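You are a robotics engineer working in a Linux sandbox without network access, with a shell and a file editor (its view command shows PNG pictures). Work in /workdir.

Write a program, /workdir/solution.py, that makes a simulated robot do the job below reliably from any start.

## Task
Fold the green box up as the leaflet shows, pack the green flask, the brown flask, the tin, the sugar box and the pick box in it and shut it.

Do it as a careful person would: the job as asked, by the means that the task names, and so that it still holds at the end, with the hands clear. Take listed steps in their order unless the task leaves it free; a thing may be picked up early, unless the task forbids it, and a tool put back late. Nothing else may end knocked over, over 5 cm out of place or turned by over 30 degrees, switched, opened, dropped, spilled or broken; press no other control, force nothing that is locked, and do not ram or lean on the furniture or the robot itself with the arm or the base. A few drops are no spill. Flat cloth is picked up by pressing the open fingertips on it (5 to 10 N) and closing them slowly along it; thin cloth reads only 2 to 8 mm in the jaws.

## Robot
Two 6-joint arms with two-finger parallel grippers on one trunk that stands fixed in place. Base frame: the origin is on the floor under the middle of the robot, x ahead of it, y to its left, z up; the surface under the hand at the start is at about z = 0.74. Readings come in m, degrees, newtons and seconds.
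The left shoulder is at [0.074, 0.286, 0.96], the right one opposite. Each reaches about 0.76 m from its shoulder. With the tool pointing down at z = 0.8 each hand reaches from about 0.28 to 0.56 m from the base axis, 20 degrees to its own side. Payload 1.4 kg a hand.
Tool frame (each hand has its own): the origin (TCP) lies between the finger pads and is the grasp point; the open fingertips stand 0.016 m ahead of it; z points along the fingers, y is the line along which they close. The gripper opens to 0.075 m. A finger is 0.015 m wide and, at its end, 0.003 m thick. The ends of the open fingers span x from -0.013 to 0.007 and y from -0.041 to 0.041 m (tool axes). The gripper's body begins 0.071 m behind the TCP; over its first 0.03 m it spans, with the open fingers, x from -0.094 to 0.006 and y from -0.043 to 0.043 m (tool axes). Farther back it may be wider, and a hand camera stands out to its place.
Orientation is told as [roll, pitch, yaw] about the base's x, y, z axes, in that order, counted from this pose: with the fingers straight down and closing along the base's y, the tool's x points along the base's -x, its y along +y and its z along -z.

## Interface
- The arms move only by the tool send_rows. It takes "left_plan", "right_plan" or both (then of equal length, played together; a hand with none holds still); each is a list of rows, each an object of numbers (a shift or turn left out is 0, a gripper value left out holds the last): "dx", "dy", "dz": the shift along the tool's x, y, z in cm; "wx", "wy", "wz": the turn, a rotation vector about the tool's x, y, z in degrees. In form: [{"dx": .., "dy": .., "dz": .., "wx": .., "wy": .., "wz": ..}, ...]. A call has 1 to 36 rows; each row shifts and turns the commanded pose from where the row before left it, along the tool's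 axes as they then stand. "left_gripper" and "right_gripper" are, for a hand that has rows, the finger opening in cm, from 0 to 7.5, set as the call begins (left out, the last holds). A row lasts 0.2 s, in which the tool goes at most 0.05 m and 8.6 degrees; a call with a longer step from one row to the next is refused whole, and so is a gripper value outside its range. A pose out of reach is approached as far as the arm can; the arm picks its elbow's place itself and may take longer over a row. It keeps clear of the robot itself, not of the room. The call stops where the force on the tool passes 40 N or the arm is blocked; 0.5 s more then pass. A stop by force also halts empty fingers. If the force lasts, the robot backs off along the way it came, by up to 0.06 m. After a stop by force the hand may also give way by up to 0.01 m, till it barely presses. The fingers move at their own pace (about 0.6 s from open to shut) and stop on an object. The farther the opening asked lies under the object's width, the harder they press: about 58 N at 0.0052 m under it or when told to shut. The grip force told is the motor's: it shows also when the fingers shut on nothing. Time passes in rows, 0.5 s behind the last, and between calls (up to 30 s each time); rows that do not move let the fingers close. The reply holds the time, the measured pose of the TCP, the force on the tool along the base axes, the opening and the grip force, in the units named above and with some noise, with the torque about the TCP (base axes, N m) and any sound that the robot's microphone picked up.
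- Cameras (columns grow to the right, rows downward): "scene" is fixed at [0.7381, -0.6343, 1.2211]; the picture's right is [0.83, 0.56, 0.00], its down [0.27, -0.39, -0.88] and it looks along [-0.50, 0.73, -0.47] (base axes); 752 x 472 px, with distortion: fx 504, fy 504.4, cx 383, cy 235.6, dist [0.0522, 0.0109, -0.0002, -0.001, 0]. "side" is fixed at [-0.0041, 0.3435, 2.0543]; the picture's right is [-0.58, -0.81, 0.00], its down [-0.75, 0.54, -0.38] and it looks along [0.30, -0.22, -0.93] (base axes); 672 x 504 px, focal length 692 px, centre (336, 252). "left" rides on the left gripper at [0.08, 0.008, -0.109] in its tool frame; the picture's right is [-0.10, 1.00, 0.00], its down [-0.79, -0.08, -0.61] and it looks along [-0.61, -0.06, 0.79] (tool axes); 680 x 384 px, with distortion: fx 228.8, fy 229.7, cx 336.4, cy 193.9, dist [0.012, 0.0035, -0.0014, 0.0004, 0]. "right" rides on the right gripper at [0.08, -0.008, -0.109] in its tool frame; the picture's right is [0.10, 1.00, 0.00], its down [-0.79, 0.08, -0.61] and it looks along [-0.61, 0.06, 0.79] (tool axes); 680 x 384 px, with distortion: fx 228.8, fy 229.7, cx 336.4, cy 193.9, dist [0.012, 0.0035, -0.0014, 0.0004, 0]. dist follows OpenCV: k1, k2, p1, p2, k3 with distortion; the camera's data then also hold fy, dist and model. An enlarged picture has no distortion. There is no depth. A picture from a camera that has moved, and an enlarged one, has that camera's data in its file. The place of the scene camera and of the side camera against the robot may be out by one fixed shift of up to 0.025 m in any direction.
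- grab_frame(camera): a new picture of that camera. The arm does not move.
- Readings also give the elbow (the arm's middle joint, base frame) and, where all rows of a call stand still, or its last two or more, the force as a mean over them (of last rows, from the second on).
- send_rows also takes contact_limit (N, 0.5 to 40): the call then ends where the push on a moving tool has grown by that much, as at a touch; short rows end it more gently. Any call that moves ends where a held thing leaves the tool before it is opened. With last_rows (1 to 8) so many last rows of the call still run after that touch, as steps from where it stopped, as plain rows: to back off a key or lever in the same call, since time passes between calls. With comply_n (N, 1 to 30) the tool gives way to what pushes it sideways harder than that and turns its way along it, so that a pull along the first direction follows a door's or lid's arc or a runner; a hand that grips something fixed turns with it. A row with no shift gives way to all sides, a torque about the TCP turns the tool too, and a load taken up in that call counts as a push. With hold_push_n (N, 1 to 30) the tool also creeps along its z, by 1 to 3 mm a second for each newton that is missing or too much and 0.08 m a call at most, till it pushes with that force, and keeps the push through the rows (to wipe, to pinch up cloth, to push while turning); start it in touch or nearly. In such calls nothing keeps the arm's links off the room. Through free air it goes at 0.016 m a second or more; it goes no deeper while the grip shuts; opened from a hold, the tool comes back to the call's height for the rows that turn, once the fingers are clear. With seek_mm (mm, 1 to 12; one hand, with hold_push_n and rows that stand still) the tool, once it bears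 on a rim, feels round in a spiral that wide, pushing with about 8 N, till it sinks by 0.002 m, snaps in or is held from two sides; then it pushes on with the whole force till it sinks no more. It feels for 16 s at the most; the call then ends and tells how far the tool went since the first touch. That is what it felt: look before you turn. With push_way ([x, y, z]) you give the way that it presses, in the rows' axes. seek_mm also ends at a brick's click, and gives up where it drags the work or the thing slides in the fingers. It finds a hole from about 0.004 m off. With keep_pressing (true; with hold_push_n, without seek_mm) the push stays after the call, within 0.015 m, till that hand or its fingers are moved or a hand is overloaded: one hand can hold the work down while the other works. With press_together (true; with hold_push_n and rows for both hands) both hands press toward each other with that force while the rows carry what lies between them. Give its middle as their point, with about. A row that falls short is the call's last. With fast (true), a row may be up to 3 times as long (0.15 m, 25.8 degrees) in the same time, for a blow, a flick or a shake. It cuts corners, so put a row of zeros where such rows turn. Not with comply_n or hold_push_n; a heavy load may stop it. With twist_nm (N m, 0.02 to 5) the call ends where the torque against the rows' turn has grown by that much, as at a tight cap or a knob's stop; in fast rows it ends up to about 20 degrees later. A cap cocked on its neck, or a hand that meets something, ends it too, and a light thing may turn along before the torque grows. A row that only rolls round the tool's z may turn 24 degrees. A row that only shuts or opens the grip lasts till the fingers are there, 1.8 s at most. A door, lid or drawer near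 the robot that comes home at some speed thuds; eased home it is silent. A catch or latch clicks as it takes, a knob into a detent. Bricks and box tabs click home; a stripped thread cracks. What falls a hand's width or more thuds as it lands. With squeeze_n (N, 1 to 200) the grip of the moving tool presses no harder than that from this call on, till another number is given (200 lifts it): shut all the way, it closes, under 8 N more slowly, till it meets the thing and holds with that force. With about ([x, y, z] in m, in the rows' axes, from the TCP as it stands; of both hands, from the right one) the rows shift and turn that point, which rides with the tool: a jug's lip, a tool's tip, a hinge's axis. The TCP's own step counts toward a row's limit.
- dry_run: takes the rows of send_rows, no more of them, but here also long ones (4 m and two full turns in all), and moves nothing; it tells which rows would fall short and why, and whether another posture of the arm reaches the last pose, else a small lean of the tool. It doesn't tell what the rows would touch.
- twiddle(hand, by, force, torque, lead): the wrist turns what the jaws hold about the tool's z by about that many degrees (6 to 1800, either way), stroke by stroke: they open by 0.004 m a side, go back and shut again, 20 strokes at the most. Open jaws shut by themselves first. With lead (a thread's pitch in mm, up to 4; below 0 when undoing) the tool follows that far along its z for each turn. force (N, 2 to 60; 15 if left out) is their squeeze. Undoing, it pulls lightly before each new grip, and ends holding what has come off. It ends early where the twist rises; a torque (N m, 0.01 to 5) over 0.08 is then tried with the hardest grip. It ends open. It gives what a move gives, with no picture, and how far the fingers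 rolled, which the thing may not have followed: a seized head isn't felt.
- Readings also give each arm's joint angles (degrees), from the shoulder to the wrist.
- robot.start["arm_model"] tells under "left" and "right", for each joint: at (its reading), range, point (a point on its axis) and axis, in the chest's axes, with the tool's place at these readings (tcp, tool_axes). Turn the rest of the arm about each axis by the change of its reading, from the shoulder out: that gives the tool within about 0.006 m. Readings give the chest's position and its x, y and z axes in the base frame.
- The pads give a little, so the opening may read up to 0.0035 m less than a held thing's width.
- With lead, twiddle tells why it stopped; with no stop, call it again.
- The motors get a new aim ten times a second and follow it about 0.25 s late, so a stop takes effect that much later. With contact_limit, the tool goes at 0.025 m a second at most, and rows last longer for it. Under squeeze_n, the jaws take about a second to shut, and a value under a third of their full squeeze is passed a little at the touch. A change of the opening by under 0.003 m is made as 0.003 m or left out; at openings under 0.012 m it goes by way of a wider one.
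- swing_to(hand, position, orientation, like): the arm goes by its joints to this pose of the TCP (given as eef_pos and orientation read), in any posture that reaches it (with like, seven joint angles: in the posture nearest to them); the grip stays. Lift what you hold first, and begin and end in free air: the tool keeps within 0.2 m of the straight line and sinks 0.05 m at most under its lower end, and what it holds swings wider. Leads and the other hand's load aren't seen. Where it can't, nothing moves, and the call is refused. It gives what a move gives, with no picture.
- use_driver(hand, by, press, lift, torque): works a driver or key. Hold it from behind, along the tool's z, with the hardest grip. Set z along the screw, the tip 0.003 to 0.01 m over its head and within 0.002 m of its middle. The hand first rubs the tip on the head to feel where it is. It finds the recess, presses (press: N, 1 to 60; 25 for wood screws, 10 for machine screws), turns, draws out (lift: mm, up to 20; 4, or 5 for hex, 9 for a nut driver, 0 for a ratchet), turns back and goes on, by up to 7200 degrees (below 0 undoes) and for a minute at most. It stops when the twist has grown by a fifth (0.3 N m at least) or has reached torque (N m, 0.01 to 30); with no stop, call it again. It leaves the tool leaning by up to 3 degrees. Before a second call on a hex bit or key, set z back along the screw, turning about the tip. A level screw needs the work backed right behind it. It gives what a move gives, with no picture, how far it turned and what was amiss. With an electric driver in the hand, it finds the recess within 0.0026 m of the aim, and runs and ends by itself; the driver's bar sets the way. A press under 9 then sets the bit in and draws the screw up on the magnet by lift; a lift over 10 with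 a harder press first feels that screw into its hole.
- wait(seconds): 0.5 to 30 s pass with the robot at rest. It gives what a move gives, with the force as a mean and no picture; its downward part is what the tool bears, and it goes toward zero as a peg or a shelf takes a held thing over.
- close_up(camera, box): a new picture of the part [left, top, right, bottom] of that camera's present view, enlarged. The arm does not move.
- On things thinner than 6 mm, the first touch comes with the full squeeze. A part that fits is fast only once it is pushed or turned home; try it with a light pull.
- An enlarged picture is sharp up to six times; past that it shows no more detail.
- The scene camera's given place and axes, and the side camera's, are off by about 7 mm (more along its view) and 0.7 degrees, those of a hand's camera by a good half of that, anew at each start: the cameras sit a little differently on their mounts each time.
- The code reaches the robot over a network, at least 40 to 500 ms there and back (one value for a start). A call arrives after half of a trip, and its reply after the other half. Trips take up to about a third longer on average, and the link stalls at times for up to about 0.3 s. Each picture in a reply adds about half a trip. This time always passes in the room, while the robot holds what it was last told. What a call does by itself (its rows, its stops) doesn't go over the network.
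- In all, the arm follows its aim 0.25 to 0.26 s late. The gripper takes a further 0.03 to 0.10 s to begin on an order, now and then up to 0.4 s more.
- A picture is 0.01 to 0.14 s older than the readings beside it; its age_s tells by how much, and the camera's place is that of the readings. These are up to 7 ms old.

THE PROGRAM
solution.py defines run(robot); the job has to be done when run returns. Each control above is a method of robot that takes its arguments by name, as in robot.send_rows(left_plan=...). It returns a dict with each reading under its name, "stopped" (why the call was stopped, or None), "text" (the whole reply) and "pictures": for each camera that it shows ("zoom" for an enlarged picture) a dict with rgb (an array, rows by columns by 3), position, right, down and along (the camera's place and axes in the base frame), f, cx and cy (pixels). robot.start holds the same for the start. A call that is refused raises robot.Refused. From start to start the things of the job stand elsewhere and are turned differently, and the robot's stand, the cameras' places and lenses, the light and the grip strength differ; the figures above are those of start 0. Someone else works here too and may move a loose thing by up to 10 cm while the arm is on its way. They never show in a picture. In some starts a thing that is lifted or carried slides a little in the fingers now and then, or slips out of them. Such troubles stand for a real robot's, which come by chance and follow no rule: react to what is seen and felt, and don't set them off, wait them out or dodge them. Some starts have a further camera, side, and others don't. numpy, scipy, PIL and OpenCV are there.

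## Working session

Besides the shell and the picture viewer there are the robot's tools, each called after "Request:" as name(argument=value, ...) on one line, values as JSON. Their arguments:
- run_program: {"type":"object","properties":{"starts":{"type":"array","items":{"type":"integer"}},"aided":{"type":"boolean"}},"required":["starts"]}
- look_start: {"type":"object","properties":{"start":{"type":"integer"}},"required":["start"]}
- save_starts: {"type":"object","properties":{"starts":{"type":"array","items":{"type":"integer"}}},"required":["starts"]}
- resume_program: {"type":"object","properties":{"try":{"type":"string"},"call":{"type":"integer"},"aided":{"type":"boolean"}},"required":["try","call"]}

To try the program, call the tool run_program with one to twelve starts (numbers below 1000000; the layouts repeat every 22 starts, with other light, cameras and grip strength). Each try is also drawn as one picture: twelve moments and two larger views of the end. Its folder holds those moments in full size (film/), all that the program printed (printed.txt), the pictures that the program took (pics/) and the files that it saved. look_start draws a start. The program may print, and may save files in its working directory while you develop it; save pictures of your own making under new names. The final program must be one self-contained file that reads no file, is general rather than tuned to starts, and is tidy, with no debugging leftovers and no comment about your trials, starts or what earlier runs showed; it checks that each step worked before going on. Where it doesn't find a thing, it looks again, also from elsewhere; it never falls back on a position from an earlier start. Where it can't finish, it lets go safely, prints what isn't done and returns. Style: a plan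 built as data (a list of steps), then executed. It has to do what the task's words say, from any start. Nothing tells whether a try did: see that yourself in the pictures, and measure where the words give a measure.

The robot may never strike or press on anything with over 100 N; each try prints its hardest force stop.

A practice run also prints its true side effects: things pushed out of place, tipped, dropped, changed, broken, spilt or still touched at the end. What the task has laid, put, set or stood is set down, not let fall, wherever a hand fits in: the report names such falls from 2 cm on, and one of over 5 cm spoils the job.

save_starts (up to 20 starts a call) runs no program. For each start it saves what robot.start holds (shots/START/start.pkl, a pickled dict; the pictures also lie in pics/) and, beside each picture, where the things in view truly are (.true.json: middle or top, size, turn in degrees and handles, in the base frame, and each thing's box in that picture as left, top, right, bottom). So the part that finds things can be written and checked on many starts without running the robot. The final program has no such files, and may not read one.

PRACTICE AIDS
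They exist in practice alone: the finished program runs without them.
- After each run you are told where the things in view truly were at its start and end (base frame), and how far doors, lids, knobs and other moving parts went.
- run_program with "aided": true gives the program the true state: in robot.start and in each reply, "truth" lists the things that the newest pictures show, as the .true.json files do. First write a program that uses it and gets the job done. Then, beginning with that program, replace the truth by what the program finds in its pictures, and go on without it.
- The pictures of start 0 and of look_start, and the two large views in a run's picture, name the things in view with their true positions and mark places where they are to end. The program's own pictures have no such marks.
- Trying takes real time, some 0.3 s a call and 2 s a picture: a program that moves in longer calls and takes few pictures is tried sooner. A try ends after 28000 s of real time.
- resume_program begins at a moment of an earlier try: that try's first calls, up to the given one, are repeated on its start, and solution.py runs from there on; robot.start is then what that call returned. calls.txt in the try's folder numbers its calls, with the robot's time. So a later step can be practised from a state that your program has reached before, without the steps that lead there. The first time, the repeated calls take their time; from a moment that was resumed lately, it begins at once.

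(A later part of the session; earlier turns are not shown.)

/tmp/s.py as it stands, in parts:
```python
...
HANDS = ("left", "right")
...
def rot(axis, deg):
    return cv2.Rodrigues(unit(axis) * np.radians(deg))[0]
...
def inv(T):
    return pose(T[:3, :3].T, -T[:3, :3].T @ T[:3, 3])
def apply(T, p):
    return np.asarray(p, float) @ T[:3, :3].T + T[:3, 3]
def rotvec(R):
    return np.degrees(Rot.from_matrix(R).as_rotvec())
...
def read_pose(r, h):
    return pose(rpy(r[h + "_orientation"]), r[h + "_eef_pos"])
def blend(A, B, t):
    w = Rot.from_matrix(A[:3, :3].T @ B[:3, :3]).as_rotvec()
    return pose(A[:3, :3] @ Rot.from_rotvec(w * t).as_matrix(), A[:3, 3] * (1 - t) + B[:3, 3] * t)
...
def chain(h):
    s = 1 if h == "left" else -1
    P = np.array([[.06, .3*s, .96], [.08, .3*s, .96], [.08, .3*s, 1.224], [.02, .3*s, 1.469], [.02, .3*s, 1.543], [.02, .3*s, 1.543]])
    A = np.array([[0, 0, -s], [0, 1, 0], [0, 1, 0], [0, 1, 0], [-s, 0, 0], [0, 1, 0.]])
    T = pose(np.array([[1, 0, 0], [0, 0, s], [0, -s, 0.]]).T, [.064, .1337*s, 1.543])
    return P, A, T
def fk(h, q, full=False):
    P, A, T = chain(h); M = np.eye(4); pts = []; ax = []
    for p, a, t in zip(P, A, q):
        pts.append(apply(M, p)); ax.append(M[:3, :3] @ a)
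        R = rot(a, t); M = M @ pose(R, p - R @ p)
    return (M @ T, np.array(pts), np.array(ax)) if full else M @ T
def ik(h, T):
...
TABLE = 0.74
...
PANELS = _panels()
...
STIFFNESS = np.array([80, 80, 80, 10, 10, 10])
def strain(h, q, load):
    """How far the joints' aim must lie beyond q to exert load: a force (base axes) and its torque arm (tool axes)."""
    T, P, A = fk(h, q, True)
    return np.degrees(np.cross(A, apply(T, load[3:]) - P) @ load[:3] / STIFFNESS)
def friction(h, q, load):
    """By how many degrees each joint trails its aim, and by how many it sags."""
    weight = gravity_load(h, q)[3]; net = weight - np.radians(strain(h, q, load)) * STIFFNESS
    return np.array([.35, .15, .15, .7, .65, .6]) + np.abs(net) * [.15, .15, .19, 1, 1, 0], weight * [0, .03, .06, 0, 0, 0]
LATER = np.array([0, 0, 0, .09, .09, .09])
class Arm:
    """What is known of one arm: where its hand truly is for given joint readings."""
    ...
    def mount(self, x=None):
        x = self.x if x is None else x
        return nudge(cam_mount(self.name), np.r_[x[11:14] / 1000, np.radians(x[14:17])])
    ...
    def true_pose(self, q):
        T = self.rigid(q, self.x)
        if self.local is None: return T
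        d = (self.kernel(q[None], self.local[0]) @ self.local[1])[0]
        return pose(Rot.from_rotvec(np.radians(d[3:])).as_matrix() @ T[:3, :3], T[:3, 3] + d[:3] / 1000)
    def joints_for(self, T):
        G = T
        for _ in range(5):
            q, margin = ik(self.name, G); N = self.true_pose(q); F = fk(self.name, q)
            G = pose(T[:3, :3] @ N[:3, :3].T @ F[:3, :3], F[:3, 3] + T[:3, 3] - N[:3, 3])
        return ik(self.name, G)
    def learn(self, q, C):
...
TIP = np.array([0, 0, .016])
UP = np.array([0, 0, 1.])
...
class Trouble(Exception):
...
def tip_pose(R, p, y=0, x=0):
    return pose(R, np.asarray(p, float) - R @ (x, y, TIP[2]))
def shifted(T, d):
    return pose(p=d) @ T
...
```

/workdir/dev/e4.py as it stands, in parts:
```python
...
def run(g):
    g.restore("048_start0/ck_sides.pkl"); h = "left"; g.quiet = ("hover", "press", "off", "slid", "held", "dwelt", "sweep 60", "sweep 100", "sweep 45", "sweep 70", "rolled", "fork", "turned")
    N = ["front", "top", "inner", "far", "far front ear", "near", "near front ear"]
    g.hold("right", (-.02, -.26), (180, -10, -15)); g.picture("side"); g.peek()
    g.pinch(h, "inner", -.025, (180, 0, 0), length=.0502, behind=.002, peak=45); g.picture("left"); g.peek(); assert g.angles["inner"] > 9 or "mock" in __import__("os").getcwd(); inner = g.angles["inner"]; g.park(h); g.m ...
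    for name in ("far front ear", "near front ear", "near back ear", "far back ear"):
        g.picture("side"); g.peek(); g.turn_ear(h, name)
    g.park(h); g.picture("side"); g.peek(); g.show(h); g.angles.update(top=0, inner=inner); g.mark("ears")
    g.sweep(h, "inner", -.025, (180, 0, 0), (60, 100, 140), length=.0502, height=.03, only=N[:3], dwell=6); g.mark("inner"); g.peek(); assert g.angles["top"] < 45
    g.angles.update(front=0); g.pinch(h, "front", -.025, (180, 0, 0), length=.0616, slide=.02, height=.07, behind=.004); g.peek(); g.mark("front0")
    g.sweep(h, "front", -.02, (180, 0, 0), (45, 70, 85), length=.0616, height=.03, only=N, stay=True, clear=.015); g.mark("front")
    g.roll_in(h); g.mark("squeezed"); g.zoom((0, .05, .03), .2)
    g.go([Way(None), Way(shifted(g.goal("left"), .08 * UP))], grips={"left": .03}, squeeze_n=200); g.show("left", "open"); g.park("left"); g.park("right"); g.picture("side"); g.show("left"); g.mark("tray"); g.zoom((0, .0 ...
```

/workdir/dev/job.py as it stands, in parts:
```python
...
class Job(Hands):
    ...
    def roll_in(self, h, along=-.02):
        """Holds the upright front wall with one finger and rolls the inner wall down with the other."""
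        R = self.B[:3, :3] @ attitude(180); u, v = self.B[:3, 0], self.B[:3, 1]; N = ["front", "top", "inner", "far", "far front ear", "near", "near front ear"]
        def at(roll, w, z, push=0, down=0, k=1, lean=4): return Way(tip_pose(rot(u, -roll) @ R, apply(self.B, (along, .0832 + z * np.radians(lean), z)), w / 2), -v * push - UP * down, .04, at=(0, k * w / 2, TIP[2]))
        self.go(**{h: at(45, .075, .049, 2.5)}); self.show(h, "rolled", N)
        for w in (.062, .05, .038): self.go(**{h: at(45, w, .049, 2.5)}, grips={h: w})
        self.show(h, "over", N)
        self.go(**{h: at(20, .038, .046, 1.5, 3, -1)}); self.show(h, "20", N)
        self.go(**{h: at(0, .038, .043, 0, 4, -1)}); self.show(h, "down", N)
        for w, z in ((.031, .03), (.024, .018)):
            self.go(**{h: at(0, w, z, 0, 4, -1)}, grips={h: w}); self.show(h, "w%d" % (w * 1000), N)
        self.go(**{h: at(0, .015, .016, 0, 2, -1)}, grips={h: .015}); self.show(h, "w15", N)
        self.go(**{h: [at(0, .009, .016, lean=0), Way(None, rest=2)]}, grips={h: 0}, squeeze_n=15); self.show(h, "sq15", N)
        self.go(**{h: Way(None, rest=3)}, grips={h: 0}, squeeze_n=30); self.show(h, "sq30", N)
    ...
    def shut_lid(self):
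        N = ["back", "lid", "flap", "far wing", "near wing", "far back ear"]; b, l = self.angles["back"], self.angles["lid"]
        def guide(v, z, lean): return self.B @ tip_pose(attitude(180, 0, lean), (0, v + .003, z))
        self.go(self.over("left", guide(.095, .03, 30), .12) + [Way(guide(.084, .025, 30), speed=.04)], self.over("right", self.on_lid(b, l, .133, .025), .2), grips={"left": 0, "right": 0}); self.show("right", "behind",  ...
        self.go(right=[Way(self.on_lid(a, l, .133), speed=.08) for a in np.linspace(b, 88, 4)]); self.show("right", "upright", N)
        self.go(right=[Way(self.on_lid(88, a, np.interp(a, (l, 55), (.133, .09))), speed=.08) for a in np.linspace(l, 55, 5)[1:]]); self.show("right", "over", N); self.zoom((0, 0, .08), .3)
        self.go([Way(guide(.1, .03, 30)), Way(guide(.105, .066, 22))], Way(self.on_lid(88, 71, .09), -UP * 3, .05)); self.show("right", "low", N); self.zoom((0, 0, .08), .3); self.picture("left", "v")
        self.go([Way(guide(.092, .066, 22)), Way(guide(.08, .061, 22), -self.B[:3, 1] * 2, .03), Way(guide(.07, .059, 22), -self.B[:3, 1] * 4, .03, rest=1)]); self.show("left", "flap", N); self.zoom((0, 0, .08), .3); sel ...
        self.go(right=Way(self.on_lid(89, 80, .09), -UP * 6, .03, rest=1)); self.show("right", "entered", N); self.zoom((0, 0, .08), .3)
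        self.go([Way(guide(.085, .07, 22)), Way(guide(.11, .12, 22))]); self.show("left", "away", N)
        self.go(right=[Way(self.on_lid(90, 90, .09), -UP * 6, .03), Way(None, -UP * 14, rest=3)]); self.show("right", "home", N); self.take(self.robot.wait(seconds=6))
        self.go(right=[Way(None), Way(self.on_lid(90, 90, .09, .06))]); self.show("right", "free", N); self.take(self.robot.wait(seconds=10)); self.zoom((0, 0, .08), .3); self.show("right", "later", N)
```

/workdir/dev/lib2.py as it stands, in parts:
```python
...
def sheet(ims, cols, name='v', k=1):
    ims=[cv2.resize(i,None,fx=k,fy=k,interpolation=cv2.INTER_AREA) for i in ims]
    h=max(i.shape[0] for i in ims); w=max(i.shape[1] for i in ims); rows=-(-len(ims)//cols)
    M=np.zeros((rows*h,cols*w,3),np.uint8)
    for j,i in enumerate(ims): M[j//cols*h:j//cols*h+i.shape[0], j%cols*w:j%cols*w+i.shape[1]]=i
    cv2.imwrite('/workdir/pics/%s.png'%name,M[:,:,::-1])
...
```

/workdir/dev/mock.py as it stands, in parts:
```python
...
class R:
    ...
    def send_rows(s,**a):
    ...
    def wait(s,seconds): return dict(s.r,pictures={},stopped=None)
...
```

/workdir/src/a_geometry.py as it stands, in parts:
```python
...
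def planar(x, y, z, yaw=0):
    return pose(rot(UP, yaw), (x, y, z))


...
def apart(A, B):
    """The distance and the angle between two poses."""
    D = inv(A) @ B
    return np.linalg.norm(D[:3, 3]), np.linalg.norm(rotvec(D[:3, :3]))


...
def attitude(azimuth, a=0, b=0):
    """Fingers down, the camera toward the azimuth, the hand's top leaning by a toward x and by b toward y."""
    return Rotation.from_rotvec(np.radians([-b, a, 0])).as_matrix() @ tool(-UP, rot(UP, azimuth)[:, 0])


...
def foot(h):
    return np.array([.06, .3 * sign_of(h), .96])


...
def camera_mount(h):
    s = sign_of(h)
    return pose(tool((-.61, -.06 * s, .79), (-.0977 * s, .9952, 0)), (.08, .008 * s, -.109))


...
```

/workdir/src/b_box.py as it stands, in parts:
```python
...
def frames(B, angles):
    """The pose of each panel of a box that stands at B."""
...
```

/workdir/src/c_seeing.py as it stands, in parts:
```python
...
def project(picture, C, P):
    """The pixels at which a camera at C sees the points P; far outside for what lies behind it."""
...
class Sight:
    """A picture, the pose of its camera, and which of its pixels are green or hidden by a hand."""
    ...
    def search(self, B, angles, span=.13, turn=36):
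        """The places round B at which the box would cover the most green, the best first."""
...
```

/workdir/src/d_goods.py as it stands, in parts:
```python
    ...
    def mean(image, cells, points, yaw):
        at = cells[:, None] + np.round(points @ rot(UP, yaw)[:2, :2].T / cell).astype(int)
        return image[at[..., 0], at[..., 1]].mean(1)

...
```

View /workdir/pics/v.png

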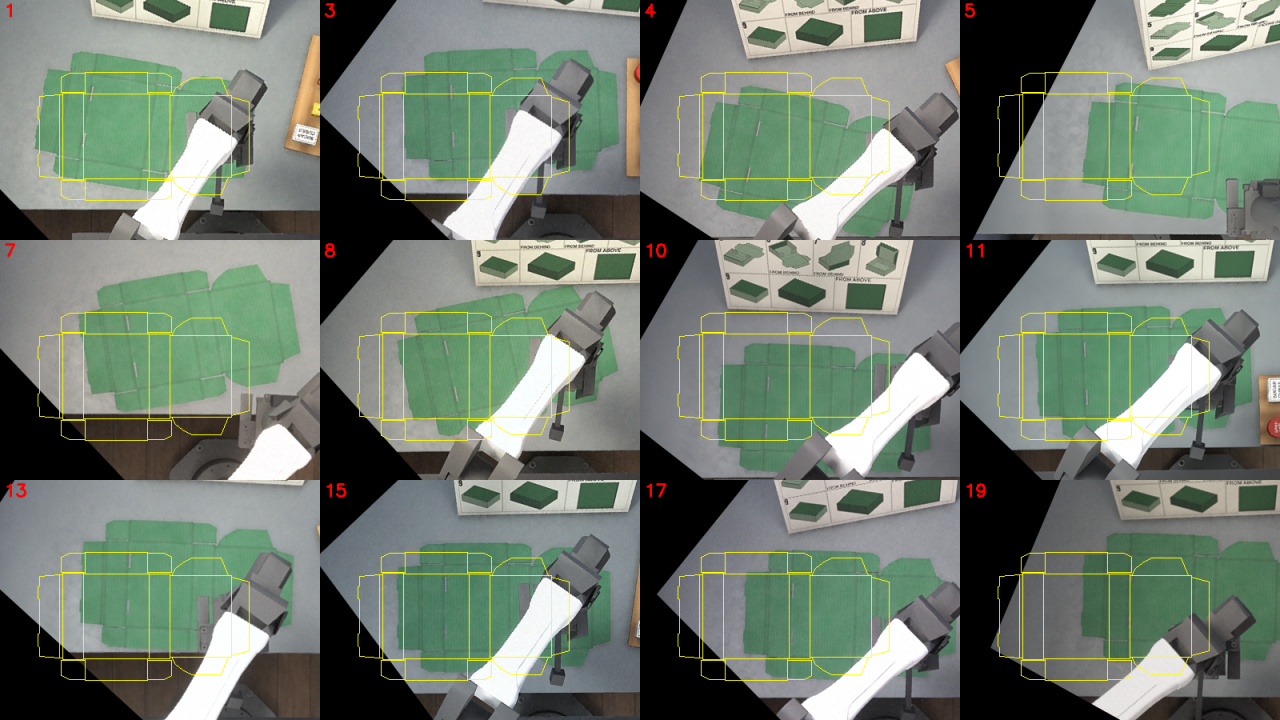

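```bash
cd /workdir && cat > src/e_hands.py <<'EOF'
# ---------------------------------------------------------------- moving the hands

# A stretch of a hand's path: the pose at its end (None to stay), the force that the fingers are to exert
# there, the speed, whether the joints take the shortest way, the rows of rest after it, and where the force bears.
Way = namedtuple("Way", "pose force speed free rest at", defaults=(None, np.zeros(3), .1, False, 0, TIP))


class Hands:
    """Moves the hands along true poses, making up for the friction and the give of the joints."""

    def __init__(self, robot):
        self.robot, self.reply, self.clicks, self.carried = robot, robot.start, 0, None
        self.arm = {h: Arm(h) for h in HANDS}
        self.sent, self.aim, self.lead, self.load = {}, {}, {}, {}
        for h in HANDS:
            self.resync(h)

    def resync(self, h):
        self.sent[h], self.aim[h] = read_pose(self.reply, h), self.joints(h)
        self.lead[h], self.load[h] = np.zeros(6), np.r_[0, 0, 0, TIP]

    def joints(self, h):
        return ik(h, read_pose(self.reply, h))[0]

    def now(self, h):
        return self.arm[h].true_pose(self.joints(h))

    def goal(self, h):
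        return self.arm[h].true_pose(self.aim[h])

    def width(self, h):
        return self.reply[h + "_gripper_width"]

    def felt(self, h):
        """The force that the fingers exert, as the give of the joints tells it."""
        q = self.joints(h)
        T, points, axes = chain(h, q)
        trail, sag = friction(h, q, self.load[h])
        give = ik(h, self.sent[h])[0] - q - self.lead[h] * trail + sag
        yielding = np.degrees(np.cross(axes, apply(T, self.load[h][3:]) - points) / STIFFNESS[:, None])
        return np.linalg.lstsq(yielding / trail[:, None], give / trail, rcond=None)[0]

    def command(self, h, q, load, rate=0):
        """The pose to ask for so that the joints come to q under that load."""
        trail, sag = friction(h, q, load)
        q = q + self.lead[h] * trail - sag + strain(h, q, load) + LATER * rate
        return fk(h, np.clip(q, LIMITS[:, 0] + .3, LIMITS[:, 1] - .3))

    def track(self, h, ways):
        """The joint angles and the load for each row along the ways."""
        rows, last = [(self.aim[h], self.load[h])], self.goal(h)
        for way in ways:
            to, (q0, load0) = last if way.pose is None else way.pose, rows[-1]
            if way.free:
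                q1, margin = self.arm[h].joints_for(to)
                count = int(np.abs((q1 - q0) / [4, 4, 5, 6, 6, 8]).max()) + 1
                part = [(q, margin) for q in np.linspace(q0, q1, count + 1)[1:]]
            else:
                distance, angle = apart(last, to)
                count = int(max(distance / way.speed, angle / 35, np.linalg.norm(way.force - load0[:3]) / 35) / .2) + 1
                part = [self.arm[h].joints_for(blend(last, to, (k + 1) / count)) for k in range(count)]
            if min(margin for _, margin in part) < -4:
                raise Trouble(f"the {h} hand does not reach so far")
            rows += [(q, load0 + (np.r_[way.force, way.at] - load0) * (k + 1) / count) for k, (q, _) in enumerate(part)]
            rows += rows[-1:] * way.rest
            last = to
        return rows[1:]

    def go(self, ways, widths=None, **options):
        """Moves each hand along its list of ways, both at once, and sets the given openings."""
        tracks = {h: self.track(h, ways[h]) for h in ways}
        count = max(map(len, tracks.values()))
        poses = {h: [] for h in tracks}
        for h, rows in tracks.items():
            rows = rows + rows[-1:] * (count + 1 - len(rows))
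            for (q, load), (after, _) in zip(rows, rows[1:]):
                self.lead[h] = np.clip(self.lead[h] + 6 * (q - self.aim[h]), -1, 1)
                self.aim[h], self.load[h] = q, load
                poses[h].append(self.command(h, q, load, (after - q) / .2))
        options.update({h + "_gripper": float(np.clip(w * 100, 0, 7.5)) for h, w in (widths or {}).items()})
        self.send(poses, options)

    def send(self, poses, options):
        rows, last = [], self.sent
        for row in zip(*poses.values()):
            row = dict(zip(poses, row))
            count = int(max(max(np.divide(apart(last[h], row[h]), (.048, 8.4))) for h in row)) + 1
            rows += [{h: blend(last[h], row[h], (k + 1) / count) for h in row} for k in range(count)]
            last = row
        for first in range(0, len(rows), 36):
            part = rows[first:first + 36]
            steps = {h: [inv(a[h]) @ b[h] for a, b in zip([self.sent] + part, part)] for h in poses}
            self.take(self.robot.send_rows(**options, **{h + "_plan": [
                dict(zip(("dx", "dy", "dz", "wx", "wy", "wz"), map(float, [*D[:3, 3] * 100, *rotvec(D[:3, :3])])))
                for D in steps[h]] for h in steps}))
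            self.sent = {**self.sent, **part[-1]}
            stop = self.reply["stopped"]
            if stop and "left the tool" in stop and not self.carried:
                done = first + int(re.search(r"row (\d+)", stop).group(1)) - 1
                rest = {h: [row.get(h, self.sent[h]) for row in rows[done:]] for h in HANDS}
                self.sent = {h: read_pose(self.reply, h) for h in HANDS}
                return self.send({h: [blend(self.sent[h], rest[h][0], t) for t in (.3, .6)] + rest[h] for h in HANDS}, options)
            why = stop or next((line for line in self.reply["text"].splitlines() if "out of reach" in line), None)
            if why:
                for h in HANDS if stop else poses:
                    self.resync(h)
                raise Trouble(why)

    def take(self, reply):
        self.reply = reply
        self.clicks += sum(line.count("click") for line in reply["text"].splitlines() if line.startswith("heard"))

    def dwell(self, seconds):
        self.take(self.robot.wait(seconds=seconds))

    def settle(self, h):
        """Works off what the friction has left of the way."""
        for _ in range(2):
            if apart(self.now(h), self.goal(h))[0] > .0025:
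                short = self.aim[h] - self.joints(h)
                more = self.lead[h] + short / friction(h, self.aim[h], self.load[h])[0]
                turned = np.where(short * self.lead[h] > 0, more, np.sign(short) * .75)
                self.lead[h] = np.where(np.abs(short) < .1, self.lead[h], turned)
                self.send({h: [self.command(h, self.aim[h], self.load[h])] * 2}, {})

    def eased(self, h, T):
        """T, leaning about the fingertips toward the shoulder as far as the arm needs."""
        tip = apply(T, TIP)
        for lean in range(0, 60, 2):
            leaning = tip_pose(rot(np.cross(tip - foot(h), UP), lean) @ T[:3, :3], tip)
            q = self.arm[h].joints_for(leaning)[0]
            if q[2] > 38 and q[3] < 84:
                break
        return leaning

    def over(self, h, T, height):
        """The ways up from where the hand is, across at that height over the table, and down to T."""
        def high(T):
            return self.eased(h, shifted(T, UP * max(0, TABLE + height - apply(T, TIP)[2])))
        return [Way(), Way(high(self.goal(h))), Way(high(T), free=True), Way(T, speed=.08)]


EOF
cat > dev/t3.py <<'EOF'
exec(open('/workdir/dev/lib2.py').read())
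old={}
for f in ('kin','model','core'): exec(open('/workdir/dev/%s.py'%f).read(),old)
rng=np.random.default_rng(0)
d=pickle.load(open(glob.glob('runs/058*/ck_raised.pkl')[0],'rb'))
for h in HANDS:
    e=np.zeros(6)
    A,O=Arm(h),old['Arm'](h); O.__dict__.update(d['arm'][h])
    for s in O.seen: A.learn(s[0],s[-1])
    for k in range(50):
        q=np.array([rng.uniform(-40,40),rng.uniform(10,60),rng.uniform(50,110),rng.uniform(20,70),rng.uniform(60,120),rng.uniform(-90,90)]); L=np.r_[rng.normal(0,10,3),0,.03,.016]
        e=np.maximum(e,[np.abs(fk(h,q)-old['fk'](h,q)).max(),np.abs(ik(h,fk(h,q))[0]-q).max(),np.abs(strain(h,q,L)-old['strain'](h,q,L)).max(),np.abs(np.array(friction(h,q,L))-np.array(old['friction'](h,q,L))).max(),np.abs(A.true_pose(q)-O.true_pose(q)).max(),np.abs(A.mount()-O.mount()).max()])
    print(h,e,len(O.seen)); print(A.x)
L=load('053'); print([l['text'] for l in L if 'click' in l.get('text','')][0][:700]); print([k for k in L[0]])
t0=time.time()
for k in range(100): A.joints_for(fk(h,q))
print((time.time()-t0)/100)
EOF
python dev/t3.py
```

```text
Traceback (most recent call last):
  File "/workdir/dev/t3.py", line 9, in <module>
    for s in O.seen: A.learn(s[0],s[-1])
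                     ~~~~~~~^^^^^^^^^^^^
  File "/workdir/src/a_geometry.py", line 241, in learn
    self.x = least_squares(misfit, self.x, max_nfev=3).x
             ~~~~~~~~~~~~~^^^^^^^^^^^^^^^^^^^^^^^^^^^^
  File "/workdir/src/a_geometry.py", line 239, in misfit
    return np.concatenate([W @ e for W, e in zip(whiten, errors(x))] + [x / self.PRIOR])
                                                         ~~~~~~^^^
  File "/workdir/src/a_geometry.py", line 235, in errors
    pairs = [(C @ inv(self.mount(x)), self.rigid(sagged, x)) for _, sagged, C in self.seen]
              ~~^~~~~~~~~~~~~~~~~~~~
ValueError: matmul: Input operand 1 has a mismatch in its core dimension 0, with gufunc signature (n?,k),(k,m?)->(n?,m?) (size 4 is different from 6)
```

```bash
cd /workdir && sed -i 's/A.learn(s\[0\],s\[-1\])/A.learn(s[0],s[1])/' dev/t3.py && python dev/t3.py
```

```text
left [0. 0. 0. 0. 0. 0.] 7
[ 0.3023 -0.998  -0.1552  1.7904  0.9909  5.1661  2.6137 -7.3462 -2.1173 -0.0065 -0.2785  2.6217  0.6847  5.4384 -0.0998  0.2101 -0.352 ]
right [0. 0. 0. 0. 0. 0.] 4
[-0.0458 -0.993  -0.2528 -0.4107  1.2496  2.4936 -8.9684 -9.7192  1.4947  0.0712 -0.0487  4.2036  1.5909  0.7752  0.0545  0.0476  0.0513]
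time_s: 369.4
left_eef_pos: [0.3917, 0.4473, 0.8385]
left_orientation: [0.4, -2.8, -4.5]
left_wrist_force: [0.9, 0.4, -3.7]
left_ft_torque: [-0.04, -0.07, -0.02]
left_gripper_width: 0.0296
left_gripper_force: 0.1
left_joint angles: [-21.3, 32.1, 0.0, 95.7, 49.5, 89.2, -25.7]
left_elbow: [0.2091, 0.3581, 1.1841]
right_eef_pos: [0.3825, 0.0977, 0.7562]
right_orientation: [17.0, -7.9, 1.8]
right_wrist_force: [-3.0, -1.8, 18.2]
right_ft_torque: [0.12, 0.04, 0.03]
right_gripper_width: 0.0
right_gripper_force: 44.5
right_joint angles: [45.3, 57.7, 0.0, 72.1, 32.8, 83.1, 43.4]
right_elbow: [0.2311, -0.127, 1.101]
left joints allow a turn about the tool's z of: [90.0, -150.0]
chest position: [-0.000
['stopped', 'text', 'time_s', 'left_eef_pos', 'left_orientation', 'left_wrist_force', 'left_ft_torque', 'left_gripper_width', 'left_gripper_force', 'left_joint angles', 'left_elbow', 'right_eef_pos', 'right_orientation', 'right_wrist_force', 'right_ft_torque', 'right_gripper_width', 'right_gripper_force', 'right_joint angles', 'right_elbow', "left joints allow a turn about the tool's z of", 'chest position', 'chest axes', 'truth', 'pictures', 'tag', 'T', 'goal', 'aim', 'lead', 'cmd', 'force', 'mount', 'B', 'angles']
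0.004075815677642822
```

```bash
cd /workdir && cat > dev/t3.py <<'EOF'
exec(open('/workdir/dev/lib2.py').read())
L=load('053'); l=[l for l in L if 'click' in l.get('text','')][0]; print(repr(l['text'][-120:]), l.get('heard'))
p=[l['pictures']['left'] for l in L if 'left' in l['pictures']][0]
print([ (k,v) for k,v in p.items() if k!='rgb'])
def view(T,angles,B=planar(.41,.36,.7414),right=None):
    C=T@camera_mount('left'); s=Sight(p,C,[(T,0)]+([(B@right,0)] if right is not None else [])); F=frames(B,angles)
    im=np.full((384,680,3),150,np.uint8)
    for n in sorted(NAMES,key=lambda n:-np.linalg.norm(apply(F[n],PANELS[n].outline.mean(0))-C[:3,3])+(-1 if abs(F[n][2,2])>.99 else 0)):
        xy=np.round(project(p,C,apply(F[n],PANELS[n].outline))).astype(np.int32); cv2.fillPoly(im,[xy],(60,int(110+60*abs(F[n][2,2])),70)); cv2.polylines(im,[xy],True,(0,60,0))
    return (im*(.3+.7*s.open[...,None])).astype(np.uint8)
B=planar(.41,.36,.7414); ims=[]
A={**FLAT,'far':85,'near':85,'far front ear':80,'near front ear':80,'far back ear':80,'near back ear':80,'top':70,'far wing':85,'near wing':85,'flap':70}
for (u,v,z,az,a,b) in [(-.07,0,.21,180,0,0),(-.07,-.17,.21,180,0,0),(0,.02,.21,180,0,0),(0,-.02,.21,255,0,0),(0,.0,.21,90,0,0),(0,-.1,.2,90,0,10),(-.04,.03,.2,130,0,0),(0,-.2,.2,90,0,15),(-.1,-.05,.18,180,-10,0)]:
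    T=B@tip_pose(attitude(az,a,b),(u,v,z)); q,m=ik('left',T); im=view(T,A,right=tip_pose(attitude(180,-10,-15),(-.02,-.26,0)) if v>-.15 else None); cv2.putText(im,'%s m%.0f'%((u,v,z,az,a,b),m),(5,25),0,.8,(255,255,0),2); ims.append(im)
sheet(ims,3,k=.6)
EOF
python dev/t3.py
```

```text
'0003, -0.0001, 0.9601]\nchest axes: [[1.0, 0.0, 0.0002], [0.0, 1.0, 0.0001], [-0.0002, -0.0001, 1.0]]\nheard: click, click' click, click
[('position', array([0.2211, 0.4497, 1.0404])), ('right', array([-0.1598,  0.9871,  0.0015])), ('down', array([0.7596, 0.1221, 0.6388])), ('along', array([ 0.6304,  0.1031, -0.7694])), ('f', 228.8), ('cx', 336.4), ('cy', 193.9), ('fy', 229.7), ('dist', array([ 0.012 ,  0.0035, -0.0014,  0.0004,  0.    ])), ('model', 'radial'), ('age_s', 0.051)]
```

View /workdir/pics/v.png

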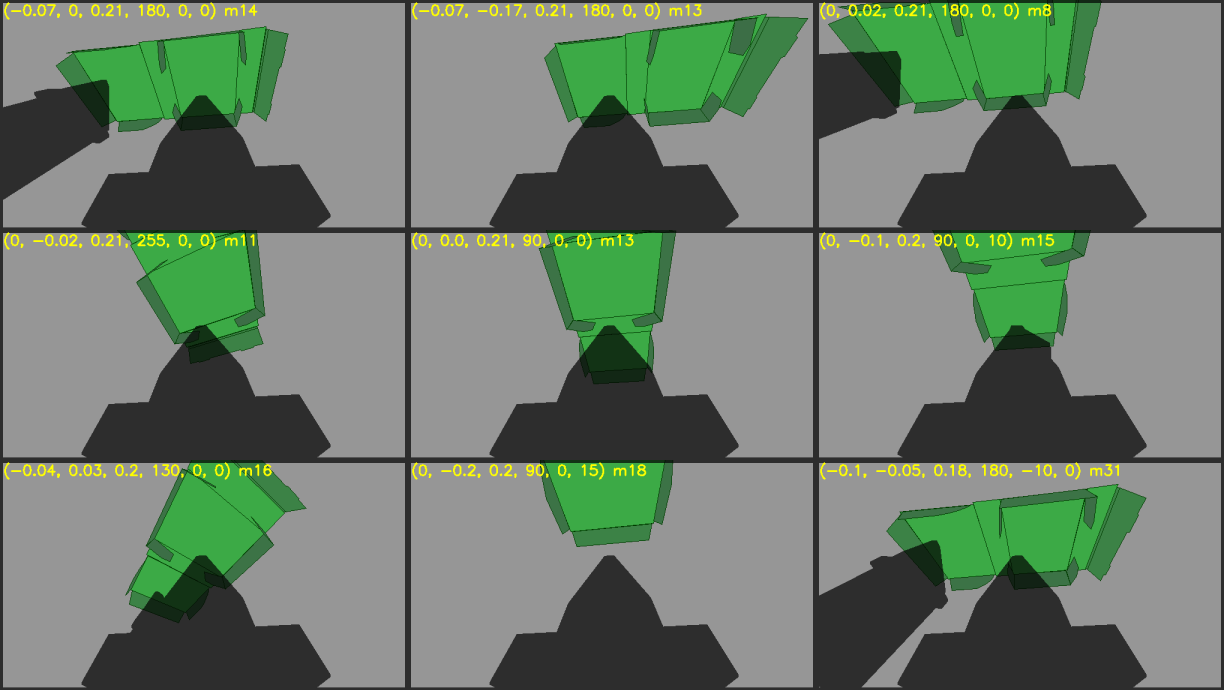

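```bash
cd /workdir && cut -c1-170 runs/057_start0/printed.txt | grep -v gripped | head -40; echo; cut -c1-200 runs/058_start0/printed.txt; grep -n "^PLACES" runs/057_start0/solution.py | cut -c1-400; cut -c1-170 runs/048_start0/printed.txt | head -30
```

```text
behind tip -29 -282 59 err 1 -0 -1 F -0.3 -0.4 0.7 w0 box 1 3 -0 t0 | flap=70, lid=-1
upright tip -29 -91 182 err 1 -5 -4 F -0.2 0.6 0.5 w0 box 1 3 -0 t0 | flap=70, lid=8
over tip -26 -35 175 err 4 -6 -0 F 0.1 2.0 -0.6 w0 box 0 3 -0 t0 | flap=70, lid=20
free tip -29 -248 110 err 1 -1 -1 F -0.8 -1.1 1.0 w0 box 0 3 -0 t0 | flap=70, lid=8
 tip -91 129 180 err -1 3 1 F -0.0 -0.5 0.4 w35 box 0 0 0 t0 | back=43, far=89, front=90, inner=94, near=89, near back ear=95, near wing=99, top=85
ck raised 268
down tip -18 -281 1 err -1 -3 -3 F 0.0 -0.4 2.4 w40 box -8 17 4 t0 | lid=7
green flask relay [-1.2954 -0.6963  0.    ]
down tip -69 9 7 err -3 -1 -1 F -0.1 0.3 1.2 w40 box -9 19 4 t0 | 
green flask in box [-64.0324 -12.5639   1.6   ] -93.99999999999999
down tip -28 -297 1 err 1 -1 -3 F -0.1 -0.4 2.6 w40 box -1 0 0 t0 | lid=7
brown flask relay [0.7097 0.2935 0.    ]
down tip -18 10 8 err -2 0 1 F -0.2 -0.1 -0.3 w40 box -1 0 0 t0 | 
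brown flask in box [-18.0259   0.2581   1.6   ] -89.99999999999999
down tip -38 -295 3 err 2 1 -2 F -0.2 -0.3 -0.2 w48 box 0 0 0 t0 | lid=7
tin relay [0.7199 2.2934 0.    ]
down tip 27 25 6 err -1 1 -1 F -0.1 -0.2 1.0 w48 box 3 22 0 t0 | lid=6
tin in box [30.1362  0.9     1.6   ] -180.0
down tip -44 -319 5 err -2 -2 0 F 0.3 0.0 1.0 w40 box -0 -0 0 t0 | lid=6
sugar box relay [-0.2903  0.2986  0.    ]
down tip 33 -38 16 err 3 -2 9 F 0.4 0.0 -4.3 w40 box -0 -0 0 t0 | lid=6
sugar box in box [ 28.483  -37.0772   1.6   ] 89.99999999999999
down tip -43 -316 4 err -1 1 -1 F 0.2 -0.1 -0.1 w28 box -0 -0 0 t0 | lid=6
pick box relay [-0.2801  2.2985  0.    ]
down tip 72 -3 8 err -3 -1 0 F -0.2 0.2 0.8 w28 box -0 -0 0 t0 | 
pick box in box [70.1134  0.331   1.6   ] -89.00000000000004
ck packed 423

upright tip -32 -88 185 err -2 -2 -1 F -0.0 -0.3 1.2 w0 box 2 3 -0 t0 | flap=70, lid=12
over tip -29 -33 175 err 1 -4 -0 F 0.7 2.3 -1.0 w0 box 2 3 -0 t0 | flap=70, lid=21
free tip -31 -247 111 err -1 -0 0 F -0.6 -1.3 1.2 w0 box 2 3 1 t0 | flap=70, lid=9
 tip -93 169 179 err -3 1 -0 F -0.0 -0.5 1.5 w35 box 0 -0 0 t0 | far=89, front=90, inner=93, near=89, near back ear=95, near front ear=90, near wing=99, top=86
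ck raised 439
upright tip -31 -97 184 err -1 -4 -1 F 0.4 1.4 -0.5 w0 box 0 -0 0 t0 | flap=70, lid=12, near wing=99
over tip -26 -9 129 err 4 6 18 F 0.1 0.7 -1.6 w0 box -1 5 -1 t0 | back=91, flap=70, lid=43, near wing=99
low tip -28 -2 88 err 2 -1 -2 F -0.6 -0.8 -3.0 w0 box -1 5 -1 t0 | back=91, flap=70, lid=68, near wing=99
flap tip -5 77 58 err -5 4 -1 F 0.7 -4.6 3.2 w0 box -1 5 -2 t0 | back=91, flap=96, lid=67, near wing=99
entered tip -26 2 82 err 4 -3 8 F 0.5 2.7 -7.7 w0 box 2 8 -3 t0 | back=91, flap=117, lid=70, near wing=99
away tip 2 115 121 err 2 2 1 F -0.5 -0.4 0.0 w0 box 2 8 -3 t0 | back=91, flap=89, lid=92, near wing=99
home tip -29 0 49 err 1 -8 -9 F -0.2 0.8 -14.1 w0 box 2 8 -3 t0 | back=91, flap=88, lid=92, near wing=99
free tip -25 12 130 err 5 3 13 F -0.3 0.1 0.0 w0 box 2 8 -3 t0 | back=88, flap=87, lid=93, near wing=99
later tip -27 13 132 err 3 4 15 F -0.6 -1.0 0.9 w0 box 2 8 -3 t0 | back=88, flap=87, lid=93, near wing=99
656:PLACES = {"green flask": (-.066, -.002, 90, (0, 0, 0)), "brown flask": (-.016, -.002, 90, (0, 0, 0)), "tin": (.037, .024, 0, (-.009, 0, 0)), "sugar box": (.033, -.036, 90, (-.003, 0, 0)), "pick box": (.075, -.002, 90, (0, 0, 0))}
close 6 tip -118 -20 1 err -4 0 0 F 8.0 -0.4 -23.4 w59 box 0 -0 0 t0 | near=0
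roll 12 tip -100 -19 -2 err -3 1 -4 F 7.6 0.3 -18.0 w49 box 1 -0 0 t0 | near=44
light tip -71 -19 29 err 3 1 4 F 2.4 -0.3 -10.1 w75 box 4 -0 -1 t0 | near=139, near front ear=-4
firm 22 sunk 2.4 tip -69 -19 27 err 5 1 2 F 2.1 -0.2 -9.1 w75 box 4 -0 -1 t0 | near=144, near front ear=-17
firm 26 sunk 3.5 tip -68 -19 26 err 6 1 0 F 2.0 -0.1 -8.1 w75 box 4 -0 -1 t0 | near=146, near front ear=-26
firm 29 sunk 4.6 tip -67 -19 25 err 7 1 -1 F 1.8 0.0 -7.1 w75 box 4 -0 -1 t0 | near=148, near front ear=-31
dwelt tip -67 -19 25 err 7 1 -0 F 1.9 0.0 -7.4 w75 box 4 -0 -1 t0 | near=147, near front ear=-28
free tip -82 -21 82 err 4 -1 1 F -0.6 0.3 0.3 w75 box 4 -0 -1 t0 | near=87, near front ear=-13
close 5 tip 109 -18 -5 err -5 2 -6 F -6.8 -0.4 -19.0 w58 box -0 -0 0 t0 | far=0
roll 10 tip 90 -17 -8 err -7 3 -9 F -9.0 -0.3 -16.7 w48 box -5 0 1 t0 | far=43
light tip 76 -21 26 err 2 -1 1 F -2.8 0.3 -6.7 w75 box -1 0 0 t0 | far=136, far front ear=-1
firm 22 sunk 2.0 tip 74 -21 24 err 0 -1 -1 F -3.1 0.6 -3.8 w75 box -1 0 0 t0 | far=140, far front ear=-10
firm 26 sunk 2.9 tip 73 -21 23 err -1 -1 -2 F -2.9 0.5 -4.7 w75 box -1 0 0 t0 | far=142, far front ear=-16
firm 29 sunk 2.9 tip 73 -21 23 err -1 -1 -2 F -2.6 0.2 -6.1 w75 box -1 0 0 t0 | far=143, far front ear=-20
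firm 31 sunk 2.9 tip 72 -21 23 err -2 -1 -2 F -2.5 0.3 -5.7 w75 box -1 0 0 t0 | far=144, far front ear=-23
firm 33 sunk 4.1 tip 71 -20 22 err -3 -0 -3 F -2.6 0.4 -4.3 w75 box -1 0 0 t0 | far=146, far front ear=-26
firm 33 sunk 4.2 tip 71 -20 22 err -3 -0 -3 F -2.5 0.3 -5.4 w75 box -1 0 0 t0 | far=147, far front ear=-28
dwelt tip 71 -20 23 err -3 -0 -3 F -2.4 0.2 -6.3 w75 box -1 0 0 t0 | far=145, far front ear=-23
free tip 89 -20 84 err 4 -0 3 F -0.4 0.0 -0.4 w75 box -1 0 0 t0 | far=88, far front ear=-13
ck sides 80
free tip 71 88 87 err 7 1 6 F -0.6 0.2 -3.5 w14 box -0 0 0 t0 | far=84, far front ear=81
free tip -78 84 81 err 3 1 1 F -0.2 -0.2 -1.5 w14 box -0 0 0 t0 | near=84, near front ear=80
free tip -77 -84 81 err 5 -1 1 F -0.4 0.1 -1.2 w14 box -0 0 0 t0 | near=85, near back ear=79
free tip 72 -87 84 err 8 -1 3 F -0.7 -0.0 -3.9 w14 box 2 -1 0 t0 | far=86, far back ear=80
 tip -110 93 181 err 0 -2 2 F -0.2 0.2 -2.3 w14 box 0 0 0 t0 | far back ear=80, near=85, near back ear=79, near front ear=80
ck ears 121
```

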